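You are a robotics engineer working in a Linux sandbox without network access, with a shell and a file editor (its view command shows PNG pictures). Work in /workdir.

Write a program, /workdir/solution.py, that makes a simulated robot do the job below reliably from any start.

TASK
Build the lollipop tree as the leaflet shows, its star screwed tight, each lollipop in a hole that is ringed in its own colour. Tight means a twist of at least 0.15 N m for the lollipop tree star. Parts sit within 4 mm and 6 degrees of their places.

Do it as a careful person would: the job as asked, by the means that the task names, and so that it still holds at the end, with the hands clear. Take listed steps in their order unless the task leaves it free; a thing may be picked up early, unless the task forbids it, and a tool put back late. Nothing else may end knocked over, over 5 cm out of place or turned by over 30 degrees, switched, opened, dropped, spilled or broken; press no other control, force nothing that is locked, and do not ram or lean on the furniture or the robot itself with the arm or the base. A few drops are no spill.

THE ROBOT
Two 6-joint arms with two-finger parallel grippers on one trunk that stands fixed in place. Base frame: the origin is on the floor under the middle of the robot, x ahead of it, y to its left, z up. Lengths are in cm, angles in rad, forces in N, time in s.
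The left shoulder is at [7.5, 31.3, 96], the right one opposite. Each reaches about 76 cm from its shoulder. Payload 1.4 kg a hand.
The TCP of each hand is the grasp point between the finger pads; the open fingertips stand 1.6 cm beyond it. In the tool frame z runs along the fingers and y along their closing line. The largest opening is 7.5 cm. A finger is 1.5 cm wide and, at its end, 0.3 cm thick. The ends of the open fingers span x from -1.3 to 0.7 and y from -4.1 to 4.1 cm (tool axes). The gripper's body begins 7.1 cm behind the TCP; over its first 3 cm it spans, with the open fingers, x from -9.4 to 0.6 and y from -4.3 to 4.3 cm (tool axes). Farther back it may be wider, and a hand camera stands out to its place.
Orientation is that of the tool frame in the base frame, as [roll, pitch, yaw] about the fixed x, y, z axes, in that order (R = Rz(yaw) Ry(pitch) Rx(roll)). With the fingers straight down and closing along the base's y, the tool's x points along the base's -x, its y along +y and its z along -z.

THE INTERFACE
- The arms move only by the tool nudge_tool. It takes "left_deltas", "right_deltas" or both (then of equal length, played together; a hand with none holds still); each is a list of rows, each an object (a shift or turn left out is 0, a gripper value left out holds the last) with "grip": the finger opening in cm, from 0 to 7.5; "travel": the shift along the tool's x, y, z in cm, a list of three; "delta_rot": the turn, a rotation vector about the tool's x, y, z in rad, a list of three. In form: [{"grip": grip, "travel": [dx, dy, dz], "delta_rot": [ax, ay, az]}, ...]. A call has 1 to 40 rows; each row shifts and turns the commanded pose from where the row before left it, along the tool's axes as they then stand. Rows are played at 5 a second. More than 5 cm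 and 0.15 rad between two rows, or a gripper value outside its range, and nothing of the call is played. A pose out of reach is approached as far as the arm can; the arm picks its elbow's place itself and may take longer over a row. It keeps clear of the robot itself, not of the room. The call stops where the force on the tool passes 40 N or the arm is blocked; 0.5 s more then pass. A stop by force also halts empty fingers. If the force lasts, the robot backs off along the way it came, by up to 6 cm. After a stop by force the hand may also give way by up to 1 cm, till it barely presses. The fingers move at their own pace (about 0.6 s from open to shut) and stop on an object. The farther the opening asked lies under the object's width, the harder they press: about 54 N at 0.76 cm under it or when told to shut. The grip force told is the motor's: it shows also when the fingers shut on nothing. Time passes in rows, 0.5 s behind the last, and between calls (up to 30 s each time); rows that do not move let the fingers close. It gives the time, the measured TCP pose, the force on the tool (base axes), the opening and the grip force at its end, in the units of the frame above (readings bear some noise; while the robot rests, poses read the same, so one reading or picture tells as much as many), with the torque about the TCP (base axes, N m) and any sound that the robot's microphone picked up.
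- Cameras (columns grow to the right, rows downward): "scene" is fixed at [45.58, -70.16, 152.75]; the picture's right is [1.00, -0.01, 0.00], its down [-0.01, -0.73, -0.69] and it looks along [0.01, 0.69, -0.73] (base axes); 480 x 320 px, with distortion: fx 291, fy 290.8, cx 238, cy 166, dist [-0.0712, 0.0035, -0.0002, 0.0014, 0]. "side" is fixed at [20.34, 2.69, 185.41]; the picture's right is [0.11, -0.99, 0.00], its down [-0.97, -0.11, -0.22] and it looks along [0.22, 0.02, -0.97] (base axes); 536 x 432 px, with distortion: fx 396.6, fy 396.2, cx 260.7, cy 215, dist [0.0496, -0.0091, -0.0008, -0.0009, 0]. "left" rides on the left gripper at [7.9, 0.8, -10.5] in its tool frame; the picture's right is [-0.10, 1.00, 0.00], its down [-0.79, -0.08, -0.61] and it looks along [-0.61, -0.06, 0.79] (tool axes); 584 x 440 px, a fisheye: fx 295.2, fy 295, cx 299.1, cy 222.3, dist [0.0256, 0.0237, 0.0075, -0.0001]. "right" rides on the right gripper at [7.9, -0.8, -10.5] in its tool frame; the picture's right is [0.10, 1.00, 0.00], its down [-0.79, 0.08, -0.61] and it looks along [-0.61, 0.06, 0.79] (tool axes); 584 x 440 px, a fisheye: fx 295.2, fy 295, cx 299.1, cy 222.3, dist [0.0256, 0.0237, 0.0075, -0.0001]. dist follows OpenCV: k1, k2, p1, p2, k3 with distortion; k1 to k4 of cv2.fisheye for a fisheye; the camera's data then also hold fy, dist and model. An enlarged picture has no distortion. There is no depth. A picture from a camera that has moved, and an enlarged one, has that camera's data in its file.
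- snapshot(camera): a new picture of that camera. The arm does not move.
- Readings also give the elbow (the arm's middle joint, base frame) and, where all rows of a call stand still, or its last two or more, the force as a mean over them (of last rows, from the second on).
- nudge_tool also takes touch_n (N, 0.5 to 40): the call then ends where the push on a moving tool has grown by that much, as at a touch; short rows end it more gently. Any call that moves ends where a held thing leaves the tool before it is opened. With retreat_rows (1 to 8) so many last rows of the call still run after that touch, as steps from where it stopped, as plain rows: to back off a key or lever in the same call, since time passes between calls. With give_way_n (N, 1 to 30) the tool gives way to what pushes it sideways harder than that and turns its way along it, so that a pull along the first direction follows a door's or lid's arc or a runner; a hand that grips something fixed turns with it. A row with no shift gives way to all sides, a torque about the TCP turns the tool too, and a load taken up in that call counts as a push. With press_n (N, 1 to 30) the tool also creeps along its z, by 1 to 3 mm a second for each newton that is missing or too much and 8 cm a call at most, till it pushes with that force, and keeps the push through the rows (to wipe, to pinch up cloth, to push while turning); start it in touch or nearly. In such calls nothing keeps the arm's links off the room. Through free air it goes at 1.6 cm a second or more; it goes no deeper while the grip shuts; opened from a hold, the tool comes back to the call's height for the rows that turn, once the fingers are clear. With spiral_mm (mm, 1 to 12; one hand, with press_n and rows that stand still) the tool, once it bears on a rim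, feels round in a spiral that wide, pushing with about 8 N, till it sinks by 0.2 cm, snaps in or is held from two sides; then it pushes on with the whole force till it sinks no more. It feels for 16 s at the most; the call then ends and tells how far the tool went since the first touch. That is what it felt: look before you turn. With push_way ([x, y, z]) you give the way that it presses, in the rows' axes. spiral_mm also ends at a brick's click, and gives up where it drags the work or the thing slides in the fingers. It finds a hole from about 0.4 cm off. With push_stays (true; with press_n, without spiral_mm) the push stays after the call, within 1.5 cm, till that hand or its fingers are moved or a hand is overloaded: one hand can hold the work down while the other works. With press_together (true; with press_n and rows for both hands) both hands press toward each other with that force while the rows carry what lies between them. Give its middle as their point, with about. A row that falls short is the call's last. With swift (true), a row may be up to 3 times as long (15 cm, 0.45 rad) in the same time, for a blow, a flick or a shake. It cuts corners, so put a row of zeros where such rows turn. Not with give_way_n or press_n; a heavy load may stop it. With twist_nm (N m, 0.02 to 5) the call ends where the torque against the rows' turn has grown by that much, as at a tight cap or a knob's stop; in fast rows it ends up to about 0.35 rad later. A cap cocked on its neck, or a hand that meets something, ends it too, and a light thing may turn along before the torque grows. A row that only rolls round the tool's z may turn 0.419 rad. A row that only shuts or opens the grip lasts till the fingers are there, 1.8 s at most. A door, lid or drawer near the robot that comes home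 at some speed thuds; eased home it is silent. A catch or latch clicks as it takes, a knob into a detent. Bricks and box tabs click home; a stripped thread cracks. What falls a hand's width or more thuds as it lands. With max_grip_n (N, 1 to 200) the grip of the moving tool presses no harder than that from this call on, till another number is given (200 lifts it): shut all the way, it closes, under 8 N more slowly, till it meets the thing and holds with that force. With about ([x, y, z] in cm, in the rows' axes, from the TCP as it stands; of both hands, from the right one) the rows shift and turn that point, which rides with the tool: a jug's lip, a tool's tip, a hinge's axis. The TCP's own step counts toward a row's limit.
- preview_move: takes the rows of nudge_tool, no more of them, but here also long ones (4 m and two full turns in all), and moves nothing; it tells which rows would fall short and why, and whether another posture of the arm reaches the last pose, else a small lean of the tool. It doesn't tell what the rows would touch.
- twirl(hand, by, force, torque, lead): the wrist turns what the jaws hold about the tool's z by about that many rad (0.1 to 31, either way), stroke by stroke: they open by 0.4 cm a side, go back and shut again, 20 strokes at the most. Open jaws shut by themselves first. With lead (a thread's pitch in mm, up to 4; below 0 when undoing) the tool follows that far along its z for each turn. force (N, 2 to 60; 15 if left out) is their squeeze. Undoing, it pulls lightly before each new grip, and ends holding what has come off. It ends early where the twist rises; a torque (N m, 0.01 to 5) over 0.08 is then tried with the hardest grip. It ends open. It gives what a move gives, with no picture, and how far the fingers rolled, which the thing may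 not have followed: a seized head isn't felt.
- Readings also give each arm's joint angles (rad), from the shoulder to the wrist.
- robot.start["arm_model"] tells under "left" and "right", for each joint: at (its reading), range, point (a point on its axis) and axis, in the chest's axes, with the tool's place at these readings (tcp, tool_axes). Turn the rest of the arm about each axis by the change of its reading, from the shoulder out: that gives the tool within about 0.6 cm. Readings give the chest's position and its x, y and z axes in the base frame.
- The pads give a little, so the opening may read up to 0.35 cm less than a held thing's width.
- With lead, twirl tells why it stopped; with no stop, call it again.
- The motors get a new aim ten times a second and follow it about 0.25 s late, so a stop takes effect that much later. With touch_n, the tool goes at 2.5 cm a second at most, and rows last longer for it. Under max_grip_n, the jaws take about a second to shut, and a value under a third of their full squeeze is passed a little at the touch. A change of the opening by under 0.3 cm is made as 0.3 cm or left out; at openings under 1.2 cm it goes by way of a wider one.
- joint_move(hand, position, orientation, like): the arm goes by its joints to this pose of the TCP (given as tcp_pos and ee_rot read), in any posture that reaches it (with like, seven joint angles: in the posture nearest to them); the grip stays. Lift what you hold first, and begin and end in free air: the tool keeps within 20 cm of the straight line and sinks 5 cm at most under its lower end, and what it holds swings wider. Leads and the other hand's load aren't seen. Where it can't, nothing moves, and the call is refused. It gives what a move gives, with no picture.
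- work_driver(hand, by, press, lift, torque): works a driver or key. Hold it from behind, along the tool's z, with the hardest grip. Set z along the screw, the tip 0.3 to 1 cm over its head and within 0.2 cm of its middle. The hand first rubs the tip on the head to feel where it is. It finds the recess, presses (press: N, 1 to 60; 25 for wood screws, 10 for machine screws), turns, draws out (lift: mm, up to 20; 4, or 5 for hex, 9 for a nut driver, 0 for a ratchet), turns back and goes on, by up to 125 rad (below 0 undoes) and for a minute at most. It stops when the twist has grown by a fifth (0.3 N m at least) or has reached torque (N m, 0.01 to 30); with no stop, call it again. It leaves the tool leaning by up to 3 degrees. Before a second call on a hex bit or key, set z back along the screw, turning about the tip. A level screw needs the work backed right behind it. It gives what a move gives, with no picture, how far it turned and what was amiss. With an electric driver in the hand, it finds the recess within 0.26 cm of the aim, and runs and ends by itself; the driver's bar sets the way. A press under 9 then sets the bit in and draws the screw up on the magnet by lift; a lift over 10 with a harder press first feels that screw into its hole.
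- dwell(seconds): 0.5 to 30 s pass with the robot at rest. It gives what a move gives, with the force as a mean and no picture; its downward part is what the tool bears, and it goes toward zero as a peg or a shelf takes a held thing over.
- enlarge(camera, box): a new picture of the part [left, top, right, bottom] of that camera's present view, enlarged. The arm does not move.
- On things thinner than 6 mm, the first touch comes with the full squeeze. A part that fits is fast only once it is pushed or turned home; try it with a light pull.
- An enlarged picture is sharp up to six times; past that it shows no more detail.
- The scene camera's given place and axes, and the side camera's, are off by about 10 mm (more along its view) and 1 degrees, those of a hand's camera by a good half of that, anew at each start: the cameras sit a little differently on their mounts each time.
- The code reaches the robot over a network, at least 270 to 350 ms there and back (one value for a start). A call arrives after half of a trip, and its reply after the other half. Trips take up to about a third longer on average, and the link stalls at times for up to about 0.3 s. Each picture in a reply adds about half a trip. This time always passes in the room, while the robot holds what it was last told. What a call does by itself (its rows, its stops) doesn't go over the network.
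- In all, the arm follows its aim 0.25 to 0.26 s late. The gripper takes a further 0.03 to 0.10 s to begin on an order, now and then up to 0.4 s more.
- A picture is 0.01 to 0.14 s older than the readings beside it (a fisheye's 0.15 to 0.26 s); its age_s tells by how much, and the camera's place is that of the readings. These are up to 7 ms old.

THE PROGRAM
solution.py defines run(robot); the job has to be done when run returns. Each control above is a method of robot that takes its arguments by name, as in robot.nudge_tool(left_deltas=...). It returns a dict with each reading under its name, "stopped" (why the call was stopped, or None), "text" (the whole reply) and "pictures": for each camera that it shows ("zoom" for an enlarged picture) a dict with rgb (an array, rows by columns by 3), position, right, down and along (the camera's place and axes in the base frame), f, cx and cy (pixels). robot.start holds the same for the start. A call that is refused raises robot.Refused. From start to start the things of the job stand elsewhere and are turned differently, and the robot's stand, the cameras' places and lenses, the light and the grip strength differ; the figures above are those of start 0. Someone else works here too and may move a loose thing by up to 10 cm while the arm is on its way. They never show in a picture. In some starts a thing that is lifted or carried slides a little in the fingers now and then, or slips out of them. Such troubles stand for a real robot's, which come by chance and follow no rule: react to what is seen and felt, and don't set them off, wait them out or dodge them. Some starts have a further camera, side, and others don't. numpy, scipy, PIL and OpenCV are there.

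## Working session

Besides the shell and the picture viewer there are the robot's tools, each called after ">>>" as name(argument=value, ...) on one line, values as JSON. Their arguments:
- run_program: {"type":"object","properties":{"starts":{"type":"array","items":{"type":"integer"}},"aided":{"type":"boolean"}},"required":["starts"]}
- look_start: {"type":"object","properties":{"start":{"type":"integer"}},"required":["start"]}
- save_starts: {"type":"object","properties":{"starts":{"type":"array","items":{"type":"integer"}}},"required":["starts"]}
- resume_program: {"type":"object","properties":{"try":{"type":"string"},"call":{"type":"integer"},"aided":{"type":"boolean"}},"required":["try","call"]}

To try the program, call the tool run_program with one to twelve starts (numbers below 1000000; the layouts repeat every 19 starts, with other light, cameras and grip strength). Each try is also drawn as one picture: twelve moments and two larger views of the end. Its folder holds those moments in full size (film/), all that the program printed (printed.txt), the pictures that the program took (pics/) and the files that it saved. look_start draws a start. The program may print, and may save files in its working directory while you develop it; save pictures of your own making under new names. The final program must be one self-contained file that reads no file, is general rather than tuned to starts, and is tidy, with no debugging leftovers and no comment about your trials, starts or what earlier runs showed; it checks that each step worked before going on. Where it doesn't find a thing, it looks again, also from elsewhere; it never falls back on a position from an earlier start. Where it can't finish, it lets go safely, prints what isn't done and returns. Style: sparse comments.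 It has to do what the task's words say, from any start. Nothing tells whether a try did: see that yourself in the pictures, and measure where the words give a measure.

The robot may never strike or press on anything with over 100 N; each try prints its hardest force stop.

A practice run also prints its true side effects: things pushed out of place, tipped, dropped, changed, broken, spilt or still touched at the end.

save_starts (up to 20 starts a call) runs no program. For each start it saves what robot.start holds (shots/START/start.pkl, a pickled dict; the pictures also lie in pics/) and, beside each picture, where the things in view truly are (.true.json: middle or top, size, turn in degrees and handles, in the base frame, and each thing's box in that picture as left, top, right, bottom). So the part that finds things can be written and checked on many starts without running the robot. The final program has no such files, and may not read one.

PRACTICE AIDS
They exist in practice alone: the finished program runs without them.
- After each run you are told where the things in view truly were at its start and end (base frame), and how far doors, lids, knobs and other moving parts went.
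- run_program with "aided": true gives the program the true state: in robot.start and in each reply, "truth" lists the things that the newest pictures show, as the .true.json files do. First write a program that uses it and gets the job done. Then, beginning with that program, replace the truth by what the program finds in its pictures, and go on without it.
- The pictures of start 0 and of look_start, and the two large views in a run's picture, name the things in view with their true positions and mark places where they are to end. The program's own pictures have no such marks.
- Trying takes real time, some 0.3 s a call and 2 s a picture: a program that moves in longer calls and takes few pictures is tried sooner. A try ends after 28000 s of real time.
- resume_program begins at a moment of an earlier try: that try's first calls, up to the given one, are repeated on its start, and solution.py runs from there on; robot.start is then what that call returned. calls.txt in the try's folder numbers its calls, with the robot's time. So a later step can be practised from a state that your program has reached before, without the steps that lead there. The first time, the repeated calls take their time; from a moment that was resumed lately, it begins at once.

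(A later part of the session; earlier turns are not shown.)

View /workdir/a.png

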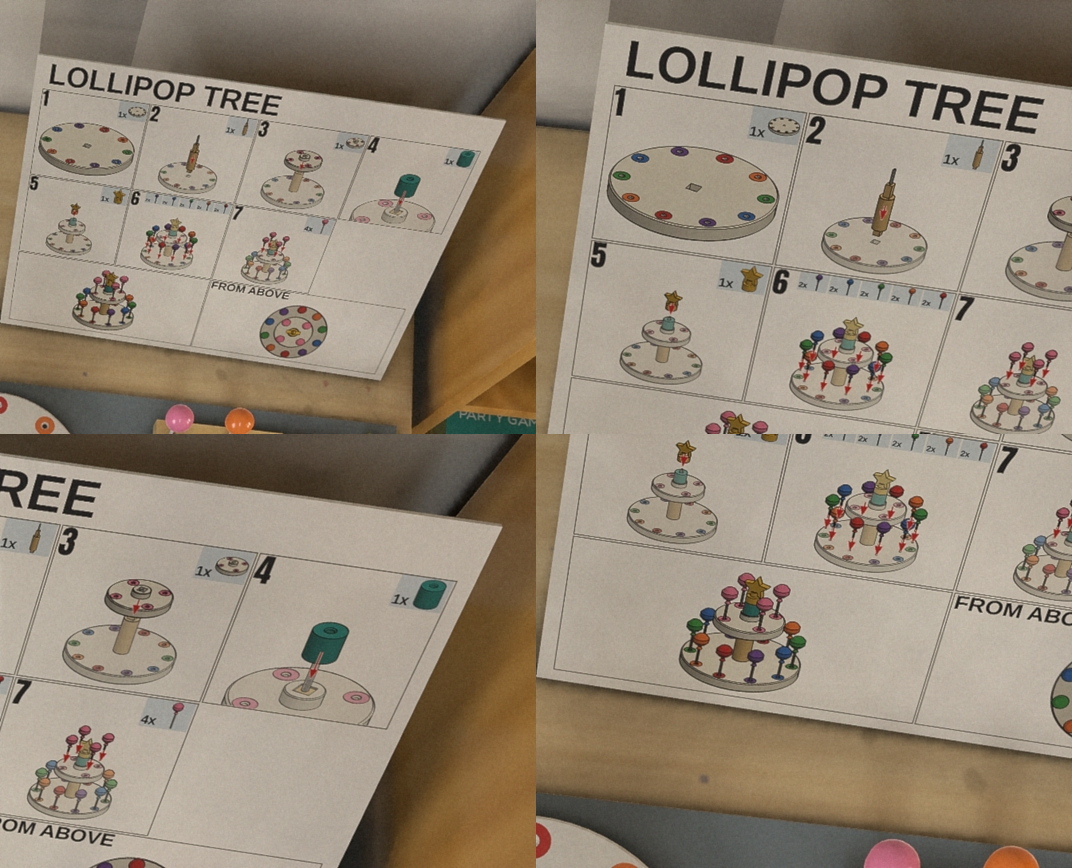

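View /workdir/b.png

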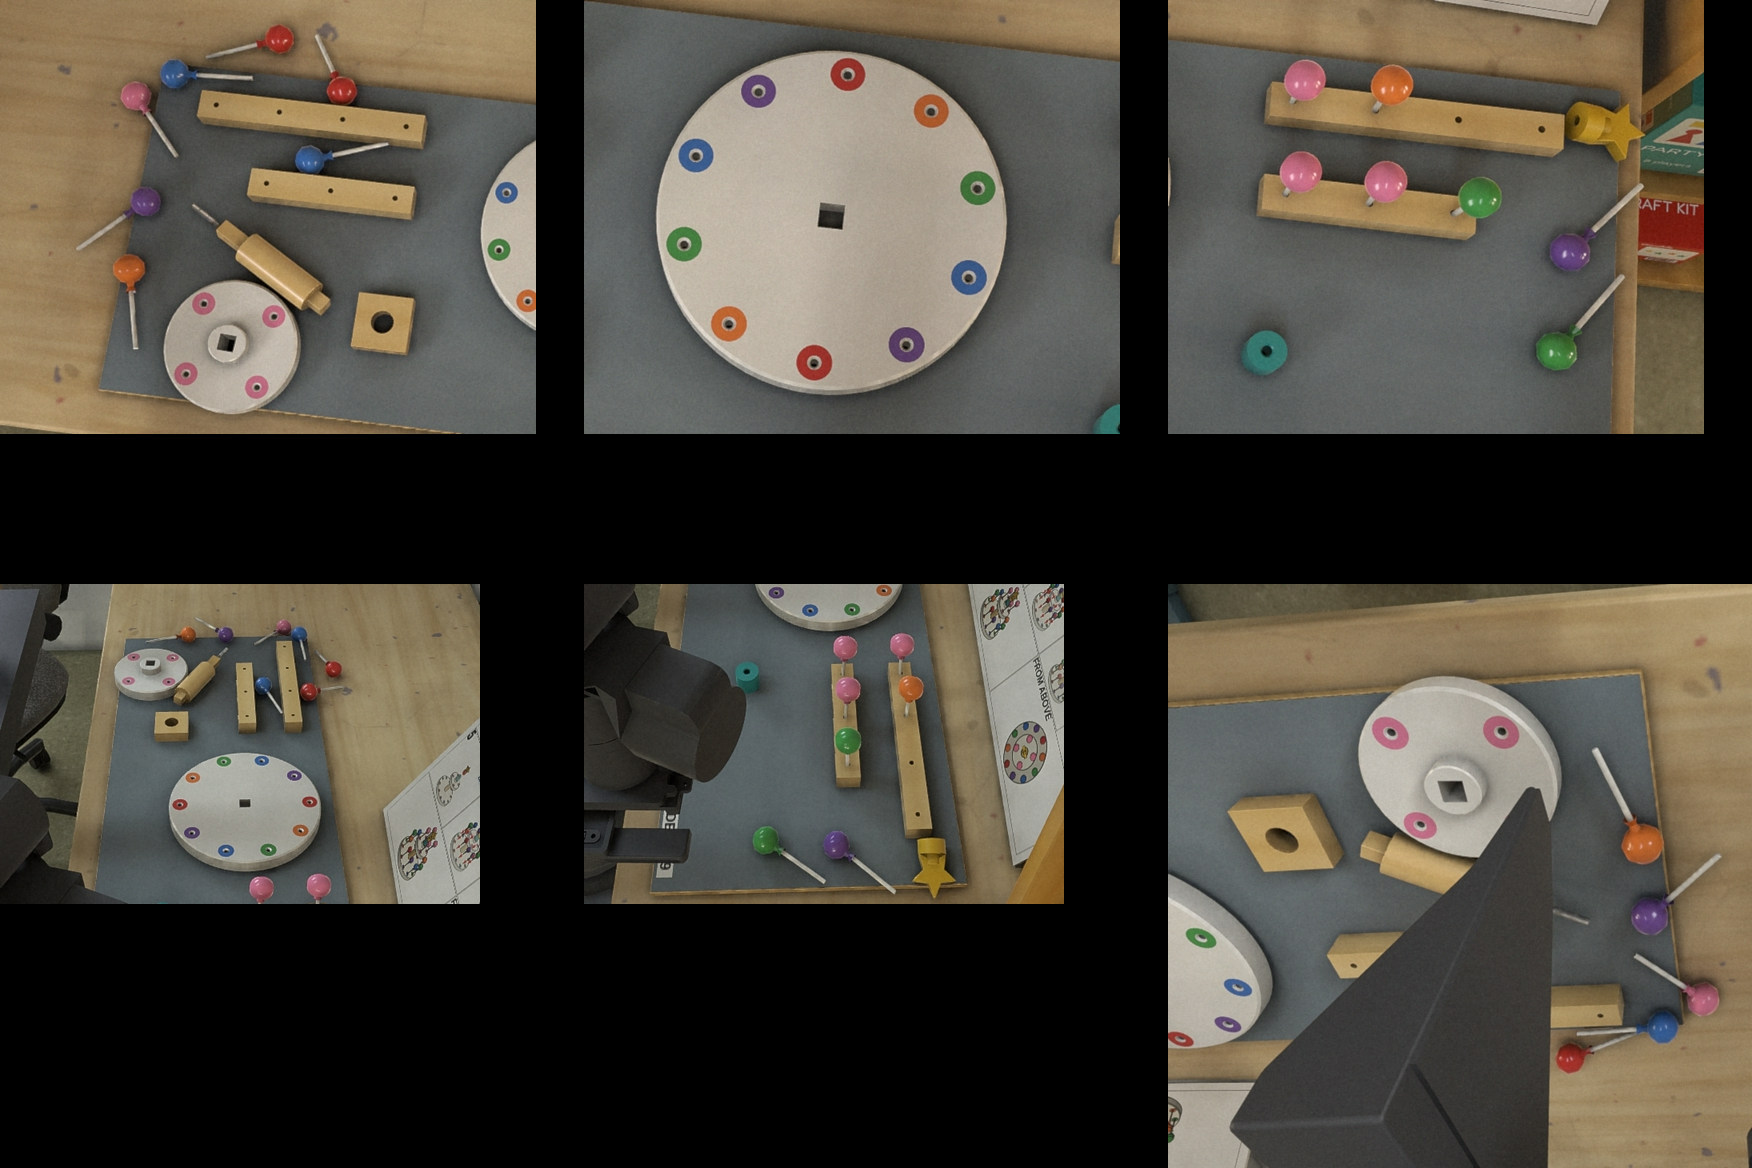

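```bash
cd /workdir; python3 -c "
import json,glob
for s in range(19):
    T={}
    for f in glob.glob(f'shots/{s}/pics/*.true.json'):
        th=json.load(open(f))['things']
        for t in th: T[(t['name'],tuple(t.get('centre',t.get('top',[]))))]=t
    print('==',s,len(T))
    for k,t in sorted(T.items()):
        print('  ',t['name'].replace('lollipop','').strip(),t.get('centre'),t['size'] if 'ball' not in t['name'] else '',t['yaw'],t['tilt'],t['foot_top_z'], {a:b for a,b in t.items() if a not in('name','centre','size','yaw','tilt','foot_top_z','box')} or '')
"
```

```text
== 0 16
   blue ball [53.5, 26.2, 76.2]  -160.0 90 [74.9, 77.5] 
   blue ball [59.6, 40.2, 76.2]  -177.0 90 [74.9, 77.5] 
   green ball [43.1, -38.3, 76.2]  -127.0 90 [74.9, 77.5] 
   green ball [49.4, -28.6, 79.3]  -90.0 2 [74.8, 83.8] 
   tree bead [38.0, -16.0, 76.2] [2.8, 2.8, 2.6] -90.0 0 [74.9, 77.5] 
   tree trunk [42.8, 32.2, 76.4] [3.0, 3.0, 16.0] 150.0 90 [74.6, 78.2] 
   tree upper tier [34.3, 33.2, 76.4] [12.0, 12.0, 3.1] 86.0 0 [74.9, 78.0] 
   orange ball [37.2, 43.0, 76.2]  106.0 90 [74.9, 77.5] 
   orange ball [56.6, -22.4, 79.3]  -90.0 2 [74.8, 83.8] 
   pink ball [49.6, -16.5, 79.3]  -90.0 2 [74.9, 83.7] 
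   pink ball [54.8, 44.8, 75.3]  132.0 90 [74.0, 76.6] 
   pink ball [56.4, -16.4, 79.3]  -90.0 2 [74.8, 83.8] 
   purple ball [44.5, 45.8, 76.2]  45.0 90 [74.9, 77.5] 
   purple ball [50.2, -39.2, 76.2]  -132.0 90 [74.9, 77.5] 
   red ball [62.1, 28.8, 75.4]  -58.0 74 [72.9, 77.8] 
   red ball [63.5, 37.2, 74.9]  -156.0 81 [72.4, 77.3] 
== 1 16
   blue ball [34.6, 48.2, 75.3]  -178.0 90 [73.4, 77.1] 
   blue ball [39.5, 25.4, 76.2]  0.0 90 [74.9, 77.5] 
   green ball [44.4, -23.6, 79.3]  -90.0 2 [74.8, 83.8] 
   green ball [51.6, -29.4, 79.3]  -90.0 2 [74.8, 83.8] 
   tree bead [33.0, -11.0, 76.2] [2.8, 2.8, 2.6] -90.0 0 [74.9, 77.5] 
   tree trunk [23.0, 31.3, 82.0] [3.0, 3.0, 16.0] 64.0 0 [74.0, 90.0] 
   tree upper tier [32.5, 38.0, 76.4] [12.0, 12.0, 3.1] -90.0 0 [74.9, 78.0] 
   orange ball [42.1, 38.7, 76.2]  166.0 90 [74.9, 77.5] 
   orange ball [51.6, -17.4, 79.3]  -90.0 2 [74.8, 83.8] 
   pink ball [49.1, 47.6, 76.2]  -118.0 90 [74.9, 77.5] 
   pink ball [51.4, -11.4, 79.3]  -90.0 2 [74.8, 83.8] 
   pink ball [54.2, -36.4, 75.3]  85.0 90 [73.6, 77.0] 
   purple ball [38.2, -32.6, 76.2]  22.0 90 [74.9, 77.5] 
   purple ball [41.4, 49.4, 76.2]  -76.0 90 [74.9, 77.5] 
   red ball [47.7, 42.3, 76.2]  -8.0 90 [74.9, 77.5] 
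   red ball [69.5, 17.5, 74.9]  8.0 81 [72.5, 77.2] 
== 2 16
   blue ball [61.6, 21.4, 79.3]  -90.0 2 [74.8, 83.8] 
   blue ball [66.7, 31.9, 76.2]  -25.0 90 [74.9, 77.5] 
   green ball [54.4, -33.6, 79.3]  -90.0 2 [74.8, 83.8] 
   green ball [61.6, -39.4, 79.3]  -90.0 2 [74.8, 83.8] 
   tree bead [43.0, -21.0, 76.2] [2.8, 2.8, 2.6] -90.0 0 [74.9, 77.5] 
   tree trunk [37.3, 20.5, 82.9] [3.0, 3.0, 16.0] -50.0 0 [74.9, 90.9] 
   tree upper tier [43.3, 33.6, 76.4] [12.0, 12.0, 3.1] 44.0 0 [74.9, 78.0] 
   orange ball [56.7, 19.1, 76.1]  -172.0 88 [74.1, 78.1] 
   orange ball [57.7, -46.1, 76.2]  -113.0 90 [74.9, 77.5] 
   pink ball [54.6, -21.5, 79.3]  -90.0 2 [74.9, 83.7] 
   pink ball [60.5, 41.9, 76.2]  30.0 90 [74.9, 77.5] 
   pink ball [61.4, -21.4, 79.3]  -90.0 2 [74.8, 83.8] 
   purple ball [54.6, 27.6, 79.3]  -90.0 2 [74.8, 83.8] 
   purple ball [66.6, -44.4, 76.2]  -121.0 90 [74.9, 77.5] 
   red ball [45.6, 19.9, 76.2]  46.0 90 [74.9, 77.5] 
   red ball [55.3, 40.5, 76.2]  -40.0 90 [74.9, 77.5] 
== 3 16
   blue ball [42.7, 27.3, 76.2]  25.0 90 [74.9, 77.5] 
   blue ball [56.6, 31.4, 79.3]  -90.0 2 [74.8, 83.8] 
   green ball [44.3, -32.2, 76.2]  90.0 90 [74.9, 77.5] 
   green ball [59.5, -32.9, 76.2]  -15.0 90 [74.9, 77.5] 
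   tree bead [38.0, -11.0, 76.2] [2.8, 2.8, 2.6] -90.0 0 [74.9, 77.5] 
   tree trunk [33.9, 25.9, 82.9] [3.0, 3.0, 16.0] -30.0 0 [74.9, 90.9] 
   tree upper tier [34.9, 42.2, 76.4] [12.0, 12.0, 3.1] 60.0 0 [74.9, 78.0] 
   orange ball [53.2, 39.0, 76.2]  10.0 90 [74.9, 77.5] 
   orange ball [56.6, -17.4, 79.3]  -90.0 2 [74.8, 83.8] 
   pink ball [46.8, 42.5, 76.2]  72.0 90 [74.9, 77.5] 
   pink ball [49.6, -11.5, 79.3]  -90.0 2 [74.9, 83.7] 
   pink ball [56.4, -11.4, 79.3]  -90.0 2 [74.8, 83.8] 
   purple ball [47.3, 51.3, 76.2]  -50.0 90 [74.9, 77.5] 
   purple ball [56.6, -23.4, 79.3]  -90.0 2 [74.8, 83.8] 
   red ball [57.3, 46.8, 76.2]  -114.0 90 [74.9, 77.5] 
   red ball [59.4, 26.6, 76.2]  18.0 90 [74.9, 77.5] 
== 4 16
   blue ball [56.6, 26.4, 79.3]  -90.0 2 [74.8, 83.8] 
   blue ball [60.5, 43.4, 75.3]  99.0 90 [74.0, 76.6] 
   green ball [49.4, -28.6, 79.3]  -90.0 2 [74.8, 83.8] 
   green ball [60.8, -39.1, 76.2]  -118.0 90 [74.9, 77.5] 
   tree bead [38.0, -16.0, 76.2] [2.8, 2.8, 2.6] -90.0 0 [74.9, 77.5] 
   tree trunk [38.0, 20.0, 83.0] [3.0, 3.0, 16.0] -90.0 0 [75.0, 91.0] 
   tree upper tier [36.7, 30.1, 76.4] [12.0, 12.0, 3.1] 99.0 0 [74.9, 78.0] 
   orange ball [41.6, 43.4, 75.3]  -160.0 90 [74.0, 76.6] 
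   orange ball [56.6, -22.4, 79.3]  -90.0 2 [74.8, 83.8] 
   pink ball [49.6, -16.5, 79.3]  -90.0 2 [74.9, 83.7] 
   pink ball [53.9, 44.7, 76.2]  -24.0 90 [74.9, 77.5] 
   pink ball [56.4, -16.4, 79.3]  -90.0 2 [74.8, 83.8] 
   purple ball [47.5, 40.8, 76.2]  49.0 90 [74.9, 77.5] 
   purple ball [54.7, -39.7, 76.2]  -109.0 90 [74.9, 77.5] 
   red ball [61.2, 24.0, 75.3]  131.0 90 [74.0, 76.6] 
   red ball [70.7, 32.7, 74.9]  162.0 81 [72.4, 77.3] 
== 5 16
   blue ball [37.1, 30.9, 76.2]  76.0 90 [74.9, 77.5] 
   blue ball [45.8, 43.5, 76.2]  -140.0 90 [74.9, 77.5] 
   green ball [31.0, -31.3, 76.2]  -1.0 90 [74.9, 77.5] 
   green ball [39.6, -31.6, 76.2]  136.0 90 [74.9, 77.5] 
   tree bead [33.0, -11.0, 76.2] [2.8, 2.8, 2.6] -90.0 0 [74.9, 77.5] 
   tree trunk [65.4, 37.8, 75.5] [3.0, 3.0, 16.0] -87.0 90 [73.4, 77.6] 
   tree upper tier [32.7, 43.0, 76.4] [12.0, 12.0, 3.1] 37.0 0 [74.9, 78.0] 
   orange ball [44.4, 31.4, 79.3]  -90.0 2 [74.8, 83.8] 
   orange ball [47.0, -32.6, 76.2]  -90.0 90 [74.9, 77.5] 
   pink ball [44.6, -11.5, 79.3]  -90.0 2 [74.9, 83.7] 
   pink ball [47.8, 48.9, 75.3]  169.0 90 [74.0, 76.6] 
   pink ball [51.4, -11.4, 79.3]  -90.0 2 [74.8, 83.8] 
   purple ball [52.2, -31.6, 76.2]  85.0 90 [74.9, 77.5] 
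   purple ball [57.5, 25.7, 75.3]  98.0 90 [73.4, 77.1] 
   red ball [51.4, 43.4, 79.3]  -90.0 2 [74.8, 83.8] 
   red ball [63.8, 26.7, 75.3]  144.0 90 [73.6, 77.0] 
== 6 16
   blue ball [26.5, 28.9, 76.2]  -59.0 90 [74.9, 77.5] 
   blue ball [44.1, 35.6, 75.8]  -9.0 81 [73.8, 77.7] 
   green ball [28.4, -32.0, 76.2]  -20.0 90 [74.9, 77.5] 
   green ball [50.2, -35.5, 76.2]  -152.0 90 [74.9, 77.5] 
   tree bead [28.0, -11.0, 76.2] [2.8, 2.8, 2.6] -90.0 0 [74.9, 77.5] 
   tree trunk [33.9, 25.9, 82.9] [3.0, 3.0, 16.0] 59.0 0 [74.9, 90.9] 
   tree upper tier [22.1, 42.3, 76.4] [12.0, 12.0, 3.1] -171.0 0 [74.9, 78.0] 
   orange ball [40.2, 29.9, 78.0]  61.0 127 [74.4, 81.7] 
   orange ball [43.5, -35.3, 75.3]  19.0 90 [73.6, 77.0] 
   pink ball [34.5, -35.1, 76.2]  -113.0 90 [74.9, 77.5] 
   pink ball [35.3, 50.4, 76.2]  -69.0 90 [74.9, 77.5] 
   pink ball [39.6, -11.5, 79.3]  -90.0 2 [74.9, 83.7] 
   purple ball [40.6, 42.0, 76.2]  91.0 90 [74.9, 77.5] 
   purple ball [46.6, -23.4, 79.3]  -90.0 2 [74.8, 83.8] 
   red ball [43.0, 48.9, 76.2]  60.0 90 [74.9, 77.5] 
   red ball [46.8, 23.8, 77.3]  -10.0 109 [74.6, 79.9] 
== 7 16
   blue ball [52.3, 31.4, 76.2]  -178.0 90 [74.9, 77.5] 
   blue ball [61.7, 25.8, 76.2]  -55.0 90 [74.9, 77.5] 
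   green ball [51.9, -32.8, 76.2]  -132.0 90 [74.9, 77.5] 
   green ball [56.6, -29.4, 79.3]  -90.0 2 [74.8, 83.8] 
   tree bead [38.0, -11.0, 76.2] [2.8, 2.8, 2.6] -90.0 0 [74.9, 77.5] 
   tree trunk [33.5, 26.5, 82.9] [3.0, 3.0, 16.0] 147.0 0 [74.9, 90.9] 
   tree upper tier [32.4, 39.0, 76.4] [12.0, 12.0, 3.1] -105.0 0 [74.9, 78.0] 
   orange ball [56.0, 50.4, 76.2]  45.0 90 [74.9, 77.5] 
   orange ball [56.6, -17.4, 79.3]  -90.0 2 [74.8, 83.8] 
   pink ball [45.1, -35.2, 75.3]  47.0 90 [74.0, 76.6] 
   pink ball [47.1, 32.4, 76.2]  -8.0 90 [74.9, 77.5] 
   pink ball [56.4, -11.4, 79.3]  -90.0 2 [74.8, 83.8] 
   purple ball [51.1, 43.1, 76.2]  30.0 90 [74.9, 77.5] 
   purple ball [56.6, -23.4, 79.3]  -90.0 2 [74.8, 83.8] 
   red ball [51.6, 38.4, 76.2]  -145.0 90 [74.9, 77.5] 
   red ball [56.4, 25.6, 79.3]  -90.0 2 [74.8, 83.8] 
== 8 16
   blue ball [21.3, 23.4, 76.2]  167.0 90 [74.9, 77.5] 
   blue ball [46.7, 42.2, 76.2]  -112.0 90 [74.9, 77.5] 
   green ball [39.4, -28.6, 79.3]  -90.0 2 [74.8, 83.8] 
   green ball [46.6, -34.4, 79.3]  -90.0 2 [74.8, 83.8] 
   tree bead [32.3, -38.0, 76.2] [2.8, 2.8, 2.6] 16.0 0 [74.9, 77.5] 
   tree trunk [36.4, 22.4, 82.9] [3.0, 3.0, 16.0] 42.0 0 [74.9, 90.9] 
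   tree upper tier [27.5, 33.0, 76.4] [12.0, 12.0, 3.1] -90.0 0 [74.9, 78.0] 
   orange ball [39.2, 46.2, 75.3]  134.0 90 [74.0, 76.6] 
   orange ball [48.2, -40.6, 75.3]  -38.0 90 [74.0, 76.6] 
   pink ball [29.5, 43.7, 75.3]  175.0 90 [74.0, 76.6] 
   pink ball [39.6, -16.5, 79.3]  -90.0 2 [74.9, 83.7] 
   pink ball [46.4, -16.4, 79.3]  -90.0 2 [74.8, 83.8] 
   purple ball [37.6, 33.1, 76.2]  160.0 90 [74.9, 77.5] 
   purple ball [40.0, -39.3, 76.2]  138.0 90 [74.9, 77.5] 
   red ball [38.2, 39.7, 76.2]  160.0 90 [74.9, 77.5] 
   red ball [45.5, 8.8, 78.0]  -161.0 127 [73.9, 82.2] 
== 9 16
   blue ball [38.7, 21.4, 76.2]  9.0 90 [74.9, 77.5] 
   blue ball [51.6, 26.4, 79.3]  -90.0 2 [74.8, 83.8] 
   green ball [43.7, -37.5, 76.2]  87.0 90 [74.9, 77.5] 
   green ball [54.7, -37.2, 75.3]  82.0 90 [74.0, 76.6] 
   tree bead [33.0, -16.0, 76.2] [2.8, 2.8, 2.6] -90.0 0 [74.9, 77.5] 
   tree trunk [23.0, 20.5, 82.0] [3.0, 3.0, 16.0] 106.0 0 [74.0, 90.0] 
   tree upper tier [34.0, 33.2, 76.4] [12.0, 12.0, 3.1] 164.0 0 [74.9, 78.0] 
   orange ball [44.4, 26.4, 79.3]  -90.0 2 [74.8, 83.8] 
   orange ball [51.6, -22.4, 79.3]  -90.0 2 [74.8, 83.8] 
   pink ball [44.6, -16.5, 79.3]  -90.0 2 [74.9, 83.7] 
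   pink ball [51.4, -16.4, 79.3]  -90.0 2 [74.8, 83.8] 
   pink ball [54.4, 60.8, 74.9]  175.0 81 [72.5, 77.2] 
   purple ball [44.6, 32.6, 79.3]  -90.0 2 [74.8, 83.8] 
   purple ball [49.4, -39.3, 75.3]  1.0 90 [74.0, 76.6] 
   red ball [45.0, 46.7, 75.3]  171.0 90 [74.0, 76.6] 
   red ball [54.7, 21.1, 76.2]  17.0 90 [74.9, 77.5] 
== 10 16
   blue ball [31.9, 32.8, 76.2]  -49.0 90 [74.9, 77.5] 
   blue ball [39.6, 20.6, 79.3]  -90.0 2 [74.8, 83.8] 
   green ball [42.5, -39.9, 75.3]  31.0 90 [74.0, 76.6] 
   green ball [46.6, -34.4, 79.3]  -90.0 2 [74.8, 83.8] 
   tree bead [28.0, -16.0, 76.2] [2.8, 2.8, 2.6] -90.0 0 [74.9, 77.5] 
   tree trunk [34.5, 22.3, 82.9] [3.0, 3.0, 16.0] 46.0 0 [74.9, 90.9] 
   tree upper tier [34.4, 45.5, 76.4] [12.0, 12.0, 3.1] -146.0 8 [73.7, 79.1] 
   orange ball [25.5, 34.3, 76.2]  -95.0 90 [74.9, 77.5] 
   orange ball [46.6, -22.4, 79.3]  -90.0 2 [74.8, 83.8] 
   pink ball [39.6, -16.5, 79.3]  -90.0 2 [74.9, 83.7] 
   pink ball [46.4, -16.4, 79.3]  -90.0 2 [74.8, 83.8] 
   pink ball [46.6, 32.6, 79.3]  -90.0 2 [74.8, 83.8] 
   purple ball [36.8, 33.3, 76.2]  175.0 90 [74.9, 77.5] 
   purple ball [46.6, -28.4, 79.3]  -90.0 2 [74.8, 83.8] 
   red ball [46.1, 41.6, 76.2]  -122.0 90 [74.9, 77.5] 
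   red ball [49.9, 23.3, 76.2]  9.0 90 [74.9, 77.5] 
== 11 16
   blue ball [38.4, 25.3, 75.8]  75.0 81 [73.8, 77.7] 
   blue ball [46.8, 26.7, 75.8]  172.0 81 [73.8, 77.7] 
   green ball [44.4, -28.6, 79.3]  -90.0 2 [74.8, 83.8] 
   green ball [50.1, -40.3, 76.2]  -145.0 90 [74.9, 77.5] 
   tree bead [33.0, -16.0, 76.2] [2.8, 2.8, 2.6] -90.0 0 [74.9, 77.5] 
   tree trunk [34.1, 30.5, 77.2] [3.0, 3.0, 16.0] -54.0 84 [74.7, 79.7] 
   tree upper tier [28.3, 36.0, 76.4] [12.0, 12.0, 3.1] 21.0 0 [74.9, 78.0] 
   orange ball [39.2, -38.3, 76.2]  -91.0 90 [74.9, 77.5] 
   orange ball [49.0, 21.8, 76.7]  14.0 99 [74.2, 79.3] 
   pink ball [44.6, -16.5, 79.3]  -90.0 2 [74.9, 83.7] 
   pink ball [51.4, -16.4, 79.3]  -90.0 2 [74.8, 83.8] 
   pink ball [51.6, 32.6, 79.3]  -90.0 2 [74.8, 83.8] 
   purple ball [44.0, 37.6, 76.2]  139.0 90 [74.9, 77.5] 
   purple ball [51.6, -28.4, 79.3]  -90.0 2 [74.8, 83.8] 
   red ball [25.4, 23.7, 76.2]  161.0 90 [74.9, 77.5] 
   red ball [44.4, 50.7, 75.3]  -79.0 90 [73.6, 77.0] 
== 12 0
== 13 16
   blue ball [44.4, 24.0, 76.2]  163.0 90 [74.9, 77.5] 
   blue ball [56.6, 26.4, 79.3]  -90.0 2 [74.8, 83.8] 
   green ball [35.7, -36.4, 76.2]  -155.0 90 [74.9, 77.5] 
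   green ball [59.7, -38.2, 75.3]  67.0 90 [74.0, 76.6] 
   tree bead [38.0, -16.0, 76.2] [2.8, 2.8, 2.6] -90.0 0 [74.9, 77.5] 
   tree trunk [30.5, 21.8, 82.9] [3.0, 3.0, 16.0] 173.0 0 [74.9, 90.9] 
   tree upper tier [33.8, 37.7, 76.4] [12.0, 12.0, 3.1] 11.0 0 [74.9, 78.0] 
   orange ball [43.7, 31.6, 76.2]  167.0 90 [74.9, 77.5] 
   orange ball [56.6, -22.4, 79.3]  -90.0 2 [74.8, 83.8] 
   pink ball [37.8, 26.5, 76.2]  107.0 90 [74.9, 77.5] 
   pink ball [49.6, -16.5, 79.3]  -90.0 2 [74.9, 83.7] 
   pink ball [56.4, -16.4, 79.3]  -90.0 2 [74.8, 83.8] 
   purple ball [54.6, -40.1, 76.2]  76.0 90 [74.9, 77.5] 
   purple ball [55.7, 47.4, 75.3]  -122.0 90 [74.0, 76.6] 
   red ball [50.6, 35.2, 76.2]  -148.0 90 [74.9, 77.5] 
   red ball [65.7, 22.3, 75.3]  0.0 90 [73.4, 77.1] 
== 14 16
   blue ball [51.7, 48.0, 76.2]  -74.0 90 [74.9, 77.5] 
   blue ball [64.7, 24.2, 75.3]  38.0 90 [73.6, 77.0] 
   green ball [49.4, -23.6, 79.3]  -90.0 2 [74.8, 83.8] 
   green ball [56.4, -33.0, 76.2]  94.0 90 [74.9, 77.5] 
   tree bead [38.0, -11.0, 76.2] [2.8, 2.8, 2.6] -90.0 0 [74.9, 77.5] 
   tree trunk [39.4, 37.8, 76.4] [3.0, 3.0, 16.0] -180.0 90 [74.3, 78.5] 
   tree upper tier [32.4, 46.1, 76.4] [12.0, 12.0, 3.1] 135.0 0 [74.9, 78.0] 
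   orange ball [47.6, 39.0, 76.2]  -55.0 90 [74.9, 77.5] 
   orange ball [56.6, -17.4, 79.3]  -90.0 2 [74.8, 83.8] 
   pink ball [33.2, 33.6, 76.2]  -157.0 90 [74.9, 77.5] 
   pink ball [49.6, -11.5, 79.3]  -90.0 2 [74.9, 83.7] 
   pink ball [56.4, -11.4, 79.3]  -90.0 2 [74.8, 83.8] 
   purple ball [48.3, -31.8, 76.2]  107.0 90 [74.9, 77.5] 
   purple ball [53.6, 35.9, 76.2]  -14.0 90 [74.9, 77.5] 
   red ball [58.1, 55.1, 75.3]  -111.0 90 [73.4, 77.1] 
   red ball [64.4, 31.0, 75.3]  -7.0 90 [73.4, 77.1] 
== 15 16
   blue ball [56.6, 26.4, 79.3]  -90.0 2 [74.8, 83.8] 
   blue ball [69.1, 21.2, 75.3]  0.0 90 [74.0, 76.6] 
   green ball [46.4, -39.9, 76.2]  -163.0 90 [74.9, 77.5] 
   green ball [57.7, -40.5, 76.2]  141.0 90 [74.9, 77.5] 
   tree bead [38.0, -16.0, 76.2] [2.8, 2.8, 2.6] -90.0 0 [74.9, 77.5] 
   tree trunk [46.5, 29.1, 76.3] [3.0, 3.0, 16.0] -179.0 90 [74.2, 78.5] 
   tree upper tier [37.5, 33.0, 76.4] [12.0, 12.0, 3.1] -90.0 0 [74.9, 78.0] 
   orange ball [45.5, 44.1, 75.3]  172.0 90 [74.0, 76.6] 
   orange ball [56.6, -22.4, 79.3]  -90.0 2 [74.8, 83.8] 
   pink ball [49.6, -16.5, 79.3]  -90.0 2 [74.9, 83.7] 
   pink ball [51.9, 31.5, 76.2]  15.0 90 [74.9, 77.5] 
   pink ball [56.4, -16.4, 79.3]  -90.0 2 [74.8, 83.8] 
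   purple ball [39.1, 43.5, 76.2]  -104.0 90 [74.9, 77.5] 
   purple ball [56.6, -28.4, 79.3]  -90.0 2 [74.8, 83.8] 
   red ball [28.0, 22.4, 76.2]  156.0 90 [74.9, 77.5] 
   red ball [50.9, 41.6, 76.2]  3.0 90 [74.9, 77.5] 
== 16 16
   blue ball [40.0, 46.2, 75.3]  -90.0 90 [73.9, 76.7] 
   blue ball [53.4, 45.7, 75.3]  127.0 90 [74.0, 76.6] 
   green ball [42.3, -37.0, 76.2]  88.0 90 [74.9, 77.5] 
   green ball [42.4, -41.3, 76.2]  -145.0 90 [74.9, 77.5] 
   tree bead [33.0, -16.0, 76.2] [2.8, 2.8, 2.6] -90.0 0 [74.9, 77.5] 
   tree trunk [33.0, 20.0, 83.0] [3.0, 3.0, 16.0] -90.0 0 [75.0, 91.0] 
   tree upper tier [33.2, 31.4, 76.4] [12.0, 12.0, 3.1] -38.0 0 [74.9, 78.0] 
   orange ball [44.4, 26.4, 79.3]  -90.0 2 [74.8, 83.8] 
   orange ball [51.6, -22.4, 79.3]  -90.0 2 [74.8, 83.8] 
   pink ball [35.2, 43.7, 76.2]  91.0 90 [74.9, 77.5] 
   pink ball [44.6, -16.5, 79.3]  -90.0 2 [74.9, 83.7] 
   pink ball [51.4, -16.4, 79.3]  -90.0 2 [74.8, 83.8] 
   purple ball [50.6, 40.8, 76.2]  127.0 90 [74.9, 77.5] 
   purple ball [51.6, -28.4, 79.3]  -90.0 2 [74.8, 83.8] 
   red ball [45.7, 42.0, 76.2]  -23.0 90 [74.9, 77.5] 
   red ball [60.6, 21.8, 75.3]  -29.0 90 [73.6, 77.0] 
== 17 16
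   blue ball [37.5, 28.5, 76.2]  178.0 90 [74.9, 77.5] 
   blue ball [47.4, 38.6, 76.2]  -168.0 90 [74.9, 77.5] 
   green ball [51.6, -29.4, 79.3]  -90.0 2 [74.8, 83.8] 
   green ball [59.3, -38.3, 72.5]  -27.0 32 [67.7, 77.2] 
   tree bead [33.0, -11.0, 76.2] [2.8, 2.8, 2.6] -90.0 0 [74.9, 77.5] 
   tree trunk [33.0, 25.0, 83.0] [3.0, 3.0, 16.0] -90.0 0 [75.0, 91.0] 
   tree upper tier [30.2, 39.4, 76.4] [12.0, 12.0, 3.1] -97.0 0 [74.9, 78.0] 
   orange ball [41.0, 43.4, 76.2]  109.0 90 [74.9, 77.5] 
   orange ball [51.6, -17.4, 79.3]  -90.0 2 [74.8, 83.8] 
   pink ball [40.1, 51.1, 75.3]  139.0 90 [74.0, 76.6] 
   pink ball [44.6, -11.5, 79.3]  -90.0 2 [74.9, 83.7] 
   pink ball [51.4, -11.4, 79.3]  -90.0 2 [74.8, 83.8] 
   purple ball [44.1, -31.4, 76.2]  163.0 90 [74.9, 77.5] 
   purple ball [48.2, 51.5, 75.3]  110.0 90 [73.6, 77.0] 
   red ball [49.6, 43.8, 76.2]  177.0 90 [74.9, 77.5] 
   red ball [56.4, 34.2, 76.2]  -169.0 90 [74.9, 77.5] 
== 18 16
   blue ball [24.8, 26.1, 76.2]  -173.0 90 [74.9, 77.5] 
   blue ball [51.6, 31.4, 79.3]  -90.0 2 [74.8, 83.8] 
   green ball [35.1, -32.0, 76.2]  103.0 90 [74.9, 77.5] 
   green ball [44.4, -23.6, 79.3]  -90.0 2 [74.8, 83.8] 
   tree bead [42.6, -33.4, 76.2] [2.8, 2.8, 2.6] 2.0 0 [74.9, 77.5] 
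   tree trunk [57.0, 25.8, 82.0] [3.0, 3.0, 16.0] -115.0 0 [74.0, 90.0] 
   tree upper tier [31.1, 47.3, 76.4] [12.0, 12.0, 3.1] -23.0 0 [74.9, 78.0] 
   orange ball [51.6, -17.4, 79.3]  -90.0 2 [74.8, 83.8] 
   orange ball [52.9, 48.8, 76.2]  52.0 90 [74.9, 77.5] 
   pink ball [39.9, 35.8, 76.2]  -158.0 90 [74.9, 77.5] 
   pink ball [44.6, -11.5, 79.3]  -90.0 2 [74.9, 83.7] 
   pink ball [51.4, -11.4, 79.3]  -90.0 2 [74.8, 83.8] 
   purple ball [48.9, 36.7, 76.2]  -166.0 90 [74.9, 77.5] 
   purple ball [51.8, -32.8, 76.2]  -47.0 90 [74.9, 77.5] 
   red ball [41.6, 25.7, 76.2]  -15.0 90 [74.9, 77.5] 
   red ball [42.6, 51.5, 75.3]  -38.0 90 [74.0, 76.6] 
```

```bash
cd /workdir; cat > kin.py <<'E'
import numpy as np
from scipy.spatial.transform import Rotation as Rot
def rv(v): return Rot.from_rotvec(v).as_matrix()
def fk(m,q,chest=(0,0,96.)):
    R=np.eye(3);t=np.zeros(3);pts=[]
    for i in range(7):
        a=np.array(m['axis'][i]);p=np.array(m['point'][i])
        pts.append(R@p+t+chest)
        if np.linalg.norm(a)<.5: continue
        Ri=rv(a/np.linalg.norm(a)*(q[i]-m['at'][i]))
        t=t+R@(p-Ri@p);R=R@Ri
    return R@np.array(m['tcp'])+t+chest, R@np.array(m['tool_axes']).T,pts
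if __name__=='__main__':
    import pickle
    np.set_printoptions(precision=2,suppress=True)
    for s in (0,1,8):
      d=pickle.load(open(f'shots/{s}/start.pkl','rb'))
      for h in('left','right'):
        m=d['arm_model'][h]
        p,R,pts=fk(m,[0,0,0,np.pi/2,0,np.pi/2,0])
        print(h,p,R.T.ravel(),np.array(pts).ravel())
E
python3 kin.py
cat > solution.py <<'E'
import numpy as np,time
def show(r,tag):
    print(tag,r['clock'],r['left_tcp_pos'],r['left_ee_rot'],r['left_ft_force'],r['left_grip_width'],list(r['pictures']),r['stopped'],time.time())
def run(robot):
    r=robot.nudge_tool(left_deltas=[{'travel':[0,0,0]}]);show(r,'zero');print(r['text']);print(r.keys())
    r=robot.nudge_tool(left_deltas=[{'travel':[0,0,0]}]);show(r,'zero')
    r=robot.nudge_tool(left_deltas=[{'travel':[-2,-2,0]}]*8);show(r,'-16,-16')
    r=robot.dwell(seconds=1);show(r,'dwell');print(r['text'])
    r=robot.nudge_tool(left_deltas=[{'travel':[0,0,0]}]);show(r,'zero')
    for k in range(6):
        r=robot.nudge_tool(left_deltas=[{'travel':[0,0.1,0]}]);show(r,'y+.1')
    for k in range(6):
        r=robot.nudge_tool(left_deltas=[{'travel':[0,-0.1,0]}]);show(r,'y-.1')
    for k in range(3):
        r=robot.nudge_tool(left_deltas=[{'travel':[0,0,0.3]}]);show(r,'z+.3')
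    for k in range(3):
        r=robot.nudge_tool(left_deltas=[{'travel':[0,0,-0.3]}]);show(r,'z-.3')
    r=robot.preview_move(left_deltas=[{'travel':[-40,0,0]}]);print(r['text'],r.keys())
    r=robot.joint_move(hand='left',position=[40,15,100],orientation=[np.pi,0,np.pi]);show(r,'jm');print(r['text'])
    r=robot.snapshot(camera='left');print(r['text'],r.keys())
    r=robot.nudge_tool(left_deltas=[{'travel':[0,0,0]}]);show(r,'zero')
    r=robot.nudge_tool(left_deltas=[{'grip':0}],right_deltas=[{'grip':2.6}]);show(r,'grip')
    print([a for a in dir(robot) if not a.startswith('_')])
E
```

```text
left [ 56.53  29.99 124.  ] [-0. -0. -1.  0.  1. -0.  1. -0. -0.] [  6.    30.    91.91   8.    30.    96.     8.    30.    96.     8.
  30.   122.4   32.49  30.   128.4   39.9   30.01 132.36  43.42  30.
 128.41]
right [ 56.53 -30.   124.  ] [ 0.  0. -1.  0.  1.  0.  1. -0.  0.] [  6.   -30.    91.91   8.   -30.    96.     8.   -30.    96.     8.
 -30.   122.4   32.5  -30.   128.4   39.9  -30.   132.35  43.43 -30.
 128.41]
left [ 56.53  30.   124.01] [ 0.  0. -1. -0.  1.  0.  1.  0. -0.] [  6.    30.    91.91   8.    30.    96.     8.    30.    96.     8.
  30.   122.4   32.5   29.99 128.4   39.89  30.01 132.36  43.43  30.
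 128.4 ]
right [ 56.53 -30.   124.  ] [ 0. -0. -1.  0.  1. -0.  1.  0.  0.] [  6.   -30.    91.91   8.   -30.    96.     8.   -30.    96.     8.
 -30.   122.4   32.5  -30.   128.4   39.9  -30.   132.36  43.43 -30.
 128.4 ]
left [ 56.53  30.   124.  ] [-0. -0. -1.  0.  1. -0.  1. -0. -0.] [  6.    30.    91.91   8.    30.    96.     8.    30.    96.     8.
  30.   122.4   32.5   30.   128.4   39.9   30.   132.35  43.43  30.
 128.4 ]
right [ 56.53 -30.   124.01] [-0.  0. -1.  0.  1.  0.  1. -0.  0.] [  6.   -30.    91.91   8.   -30.    96.     8.   -30.    96.     8.
 -30.   122.4   32.49 -30.   128.4   39.9  -30.   132.35  43.42 -30.
 128.41]
```

>>> run_program(starts=[0])

```text
start 0: the program crashed; ended at 28 s after 25 calls; force stops 0; side effects: none; picture: runs/003_start0/film.png
truly, at the start (base frame, cm): lollipop tree trunk middle [42.8, 32.2, 76.4], turned 150.0 degrees; lollipop tree upper tier middle [34.3, 33.2, 76.4], turned 86.0 degrees; lollipop tree bead middle [38.0, -16.0, 76.2], turned -90.0 degrees; red ball lollipop middle [63.5, 37.2, 74.9], turned -156.0 degrees; orange ball lollipop middle [56.6, -22.4, 79.3], turned -90.0 degrees; green ball lollipop middle [49.4, -28.6, 79.3], turned -90.0 degrees; blue ball lollipop middle [59.6, 40.2, 76.2], turned -177.0 degrees; purple ball lollipop middle [50.2, -39.2, 76.2], turned -132.0 degrees; red ball lollipop middle [62.1, 28.8, 75.4], turned -58.0 degrees; orange ball lollipop middle [37.2, 43.0, 76.2], turned 106.0 degrees; green ball lollipop middle [43.1, -38.3, 76.2], turned -127.0 degrees; blue ball lollipop middle [53.5, 26.2, 76.2], turned -160.0 degrees; purple ball lollipop middle [44.5, 45.8, 76.2], turned 45.0 degrees; pink ball lollipop middle [49.6, -16.5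, 79.3], turned -90.0 degrees; pink ball lollipop middle [54.8, 44.8, 75.3], turned 132.0 degrees; pink ball lollipop middle [56.4, -16.4, 79.3], turned -90.0 degrees
truly, at the end (base frame, cm): lollipop tree trunk middle [42.8, 32.2, 76.4], turned 150.0 degrees; lollipop tree upper tier middle [34.3, 33.2, 76.4], turned 86.0 degrees; lollipop tree bead middle [38.0, -16.0, 76.2], turned -90.0 degrees; red ball lollipop middle [63.5, 37.2, 74.9], turned -156.0 degrees; orange ball lollipop middle [56.6, -22.4, 79.3], turned -90.0 degrees; green ball lollipop middle [49.4, -28.6, 79.3], turned -90.0 degrees; blue ball lollipop middle [59.6, 40.2, 76.2], turned -177.0 degrees; purple ball lollipop middle [50.2, -39.2, 76.2], turned -132.0 degrees; red ball lollipop middle [62.1, 28.8, 75.4], turned -58.0 degrees; orange ball lollipop middle [37.2, 43.0, 76.2], turned 106.0 degrees; green ball lollipop middle [43.1, -38.3, 76.2], turned -127.0 degrees; blue ball lollipop middle [53.5, 26.2, 76.2], turned -160.0 degrees; purple ball lollipop middle [44.5, 45.8, 76.2], turned 45.0 degrees; pink ball lollipop middle [49.6, -16.5, 79.3], turned -90.0 degrees; pink ball lollipop middle [54.8, 44.8, 75.3], turned 132.0 degrees; pink ball lollipop middle [56.4, -16.4, 79.3], turned -90.0 degrees
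[39.26, 33.52, 99.74] [3.136, 0.005, -3.141] [-2.2, -1.0, -1.6] 7.5 [] None 1798431939.9555404
y+.1 12.1 [39.28, 33.57, 99.74] [3.136, 0.007, 3.142] [-1.5, -0.1, -0.5] 7.5 [] None 1798431940.6579576
y+.1 13.2 [39.27, 33.76, 99.73] [3.136, 0.005, -3.142] [2.5, -0.9, 1.1] 7.5 [] None 1798431941.6443088
y+.1 14.3 [39.28, 33.79, 99.7] [3.136, 0.005, -3.142] [0.4, -0.6, 0.4] 7.5 [] None 1798431942.404259
y-.1 15.4 [39.28, 33.79, 99.7] [3.136, 0.005, -3.142] [-0.4, 0.0, 1.3] 7.5 [] None 1798431943.1840427
y-.1 16.5 [39.26, 33.72, 99.7] [3.136, 0.004, -3.142] [-1.9, -0.3, -0.1] 7.5 [] None 1798431943.8561766
y-.1 17.6 [39.3, 33.62, 99.72] [3.136, 0.005, 3.138] [3.0, 0.7, 1.7] 7.5 [] None 1798431944.4963193
y-.1 18.6 [39.27, 33.63, 99.67] [3.136, 0.003, 3.14] [-0.7, -0.3, 0.7] 7.5 [] None 1798431945.3388987
y-.1 19.7 [39.19, 33.49, 99.57] [3.138, 0.0, 3.14] [0.1, 0.1, 0.6] 7.5 [] None 1798431946.0897963
y-.1 20.8 [39.18, 33.39, 99.54] [3.138, -0.001, -3.142] [-3.7, -0.9, -1.7] 7.5 [] None 1798431946.9699314
z+.3 21.9 [39.23, 33.36, 99.34] [3.138, 0.0, 3.14] [3.1, 0.7, 2.8] 7.5 [] None 1798431947.7903438
z+.3 23.0 [39.21, 33.34, 99.01] [3.138, -0.001, 3.14] [1.4, -0.2, 0.8] 7.5 [] None 1798431948.617646
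z+.3 24.1 [39.2, 33.34, 98.64] [3.138, -0.005, 3.14] [1.8, -0.2, 0.7] 7.5 [] None 1798431949.5871542
z-.3 25.1 [39.23, 33.33, 98.93] [3.138, -0.002, 3.14] [-2.4, -0.4, -1.9] 7.5 [] None 1798431950.3378265
z-.3 26.2 [39.26, 33.36, 99.2] [3.138, 0.0, 3.14] [-0.7, 0.6, -0.8] 7.5 [] None 1798431951.068255
z-.3 27.2 [39.27, 33.36, 99.59] [3.137, 0.002, 3.14] [-2.1, 0.8, -1.0] 7.5 [] None 1798431951.787879
left hand would fall short: row 1 (row 1: joint 4 at its end (1 is at the shoulder); short by 37.1 cm and 0.0 rad; no clear posture reaches the last pose from here) dict_keys(['stopped', 'text', 'left hand would fall short', 'pictures'])
Traceback (most recent call last):
  File "solution.py", line 19, in run
    r=robot.joint_move(hand='left',position=[40,15,100],orientation=[np.pi,0,np.pi]);show(r,'jm');print(r['text'])
Refused: it found no way there; nothing moved
```

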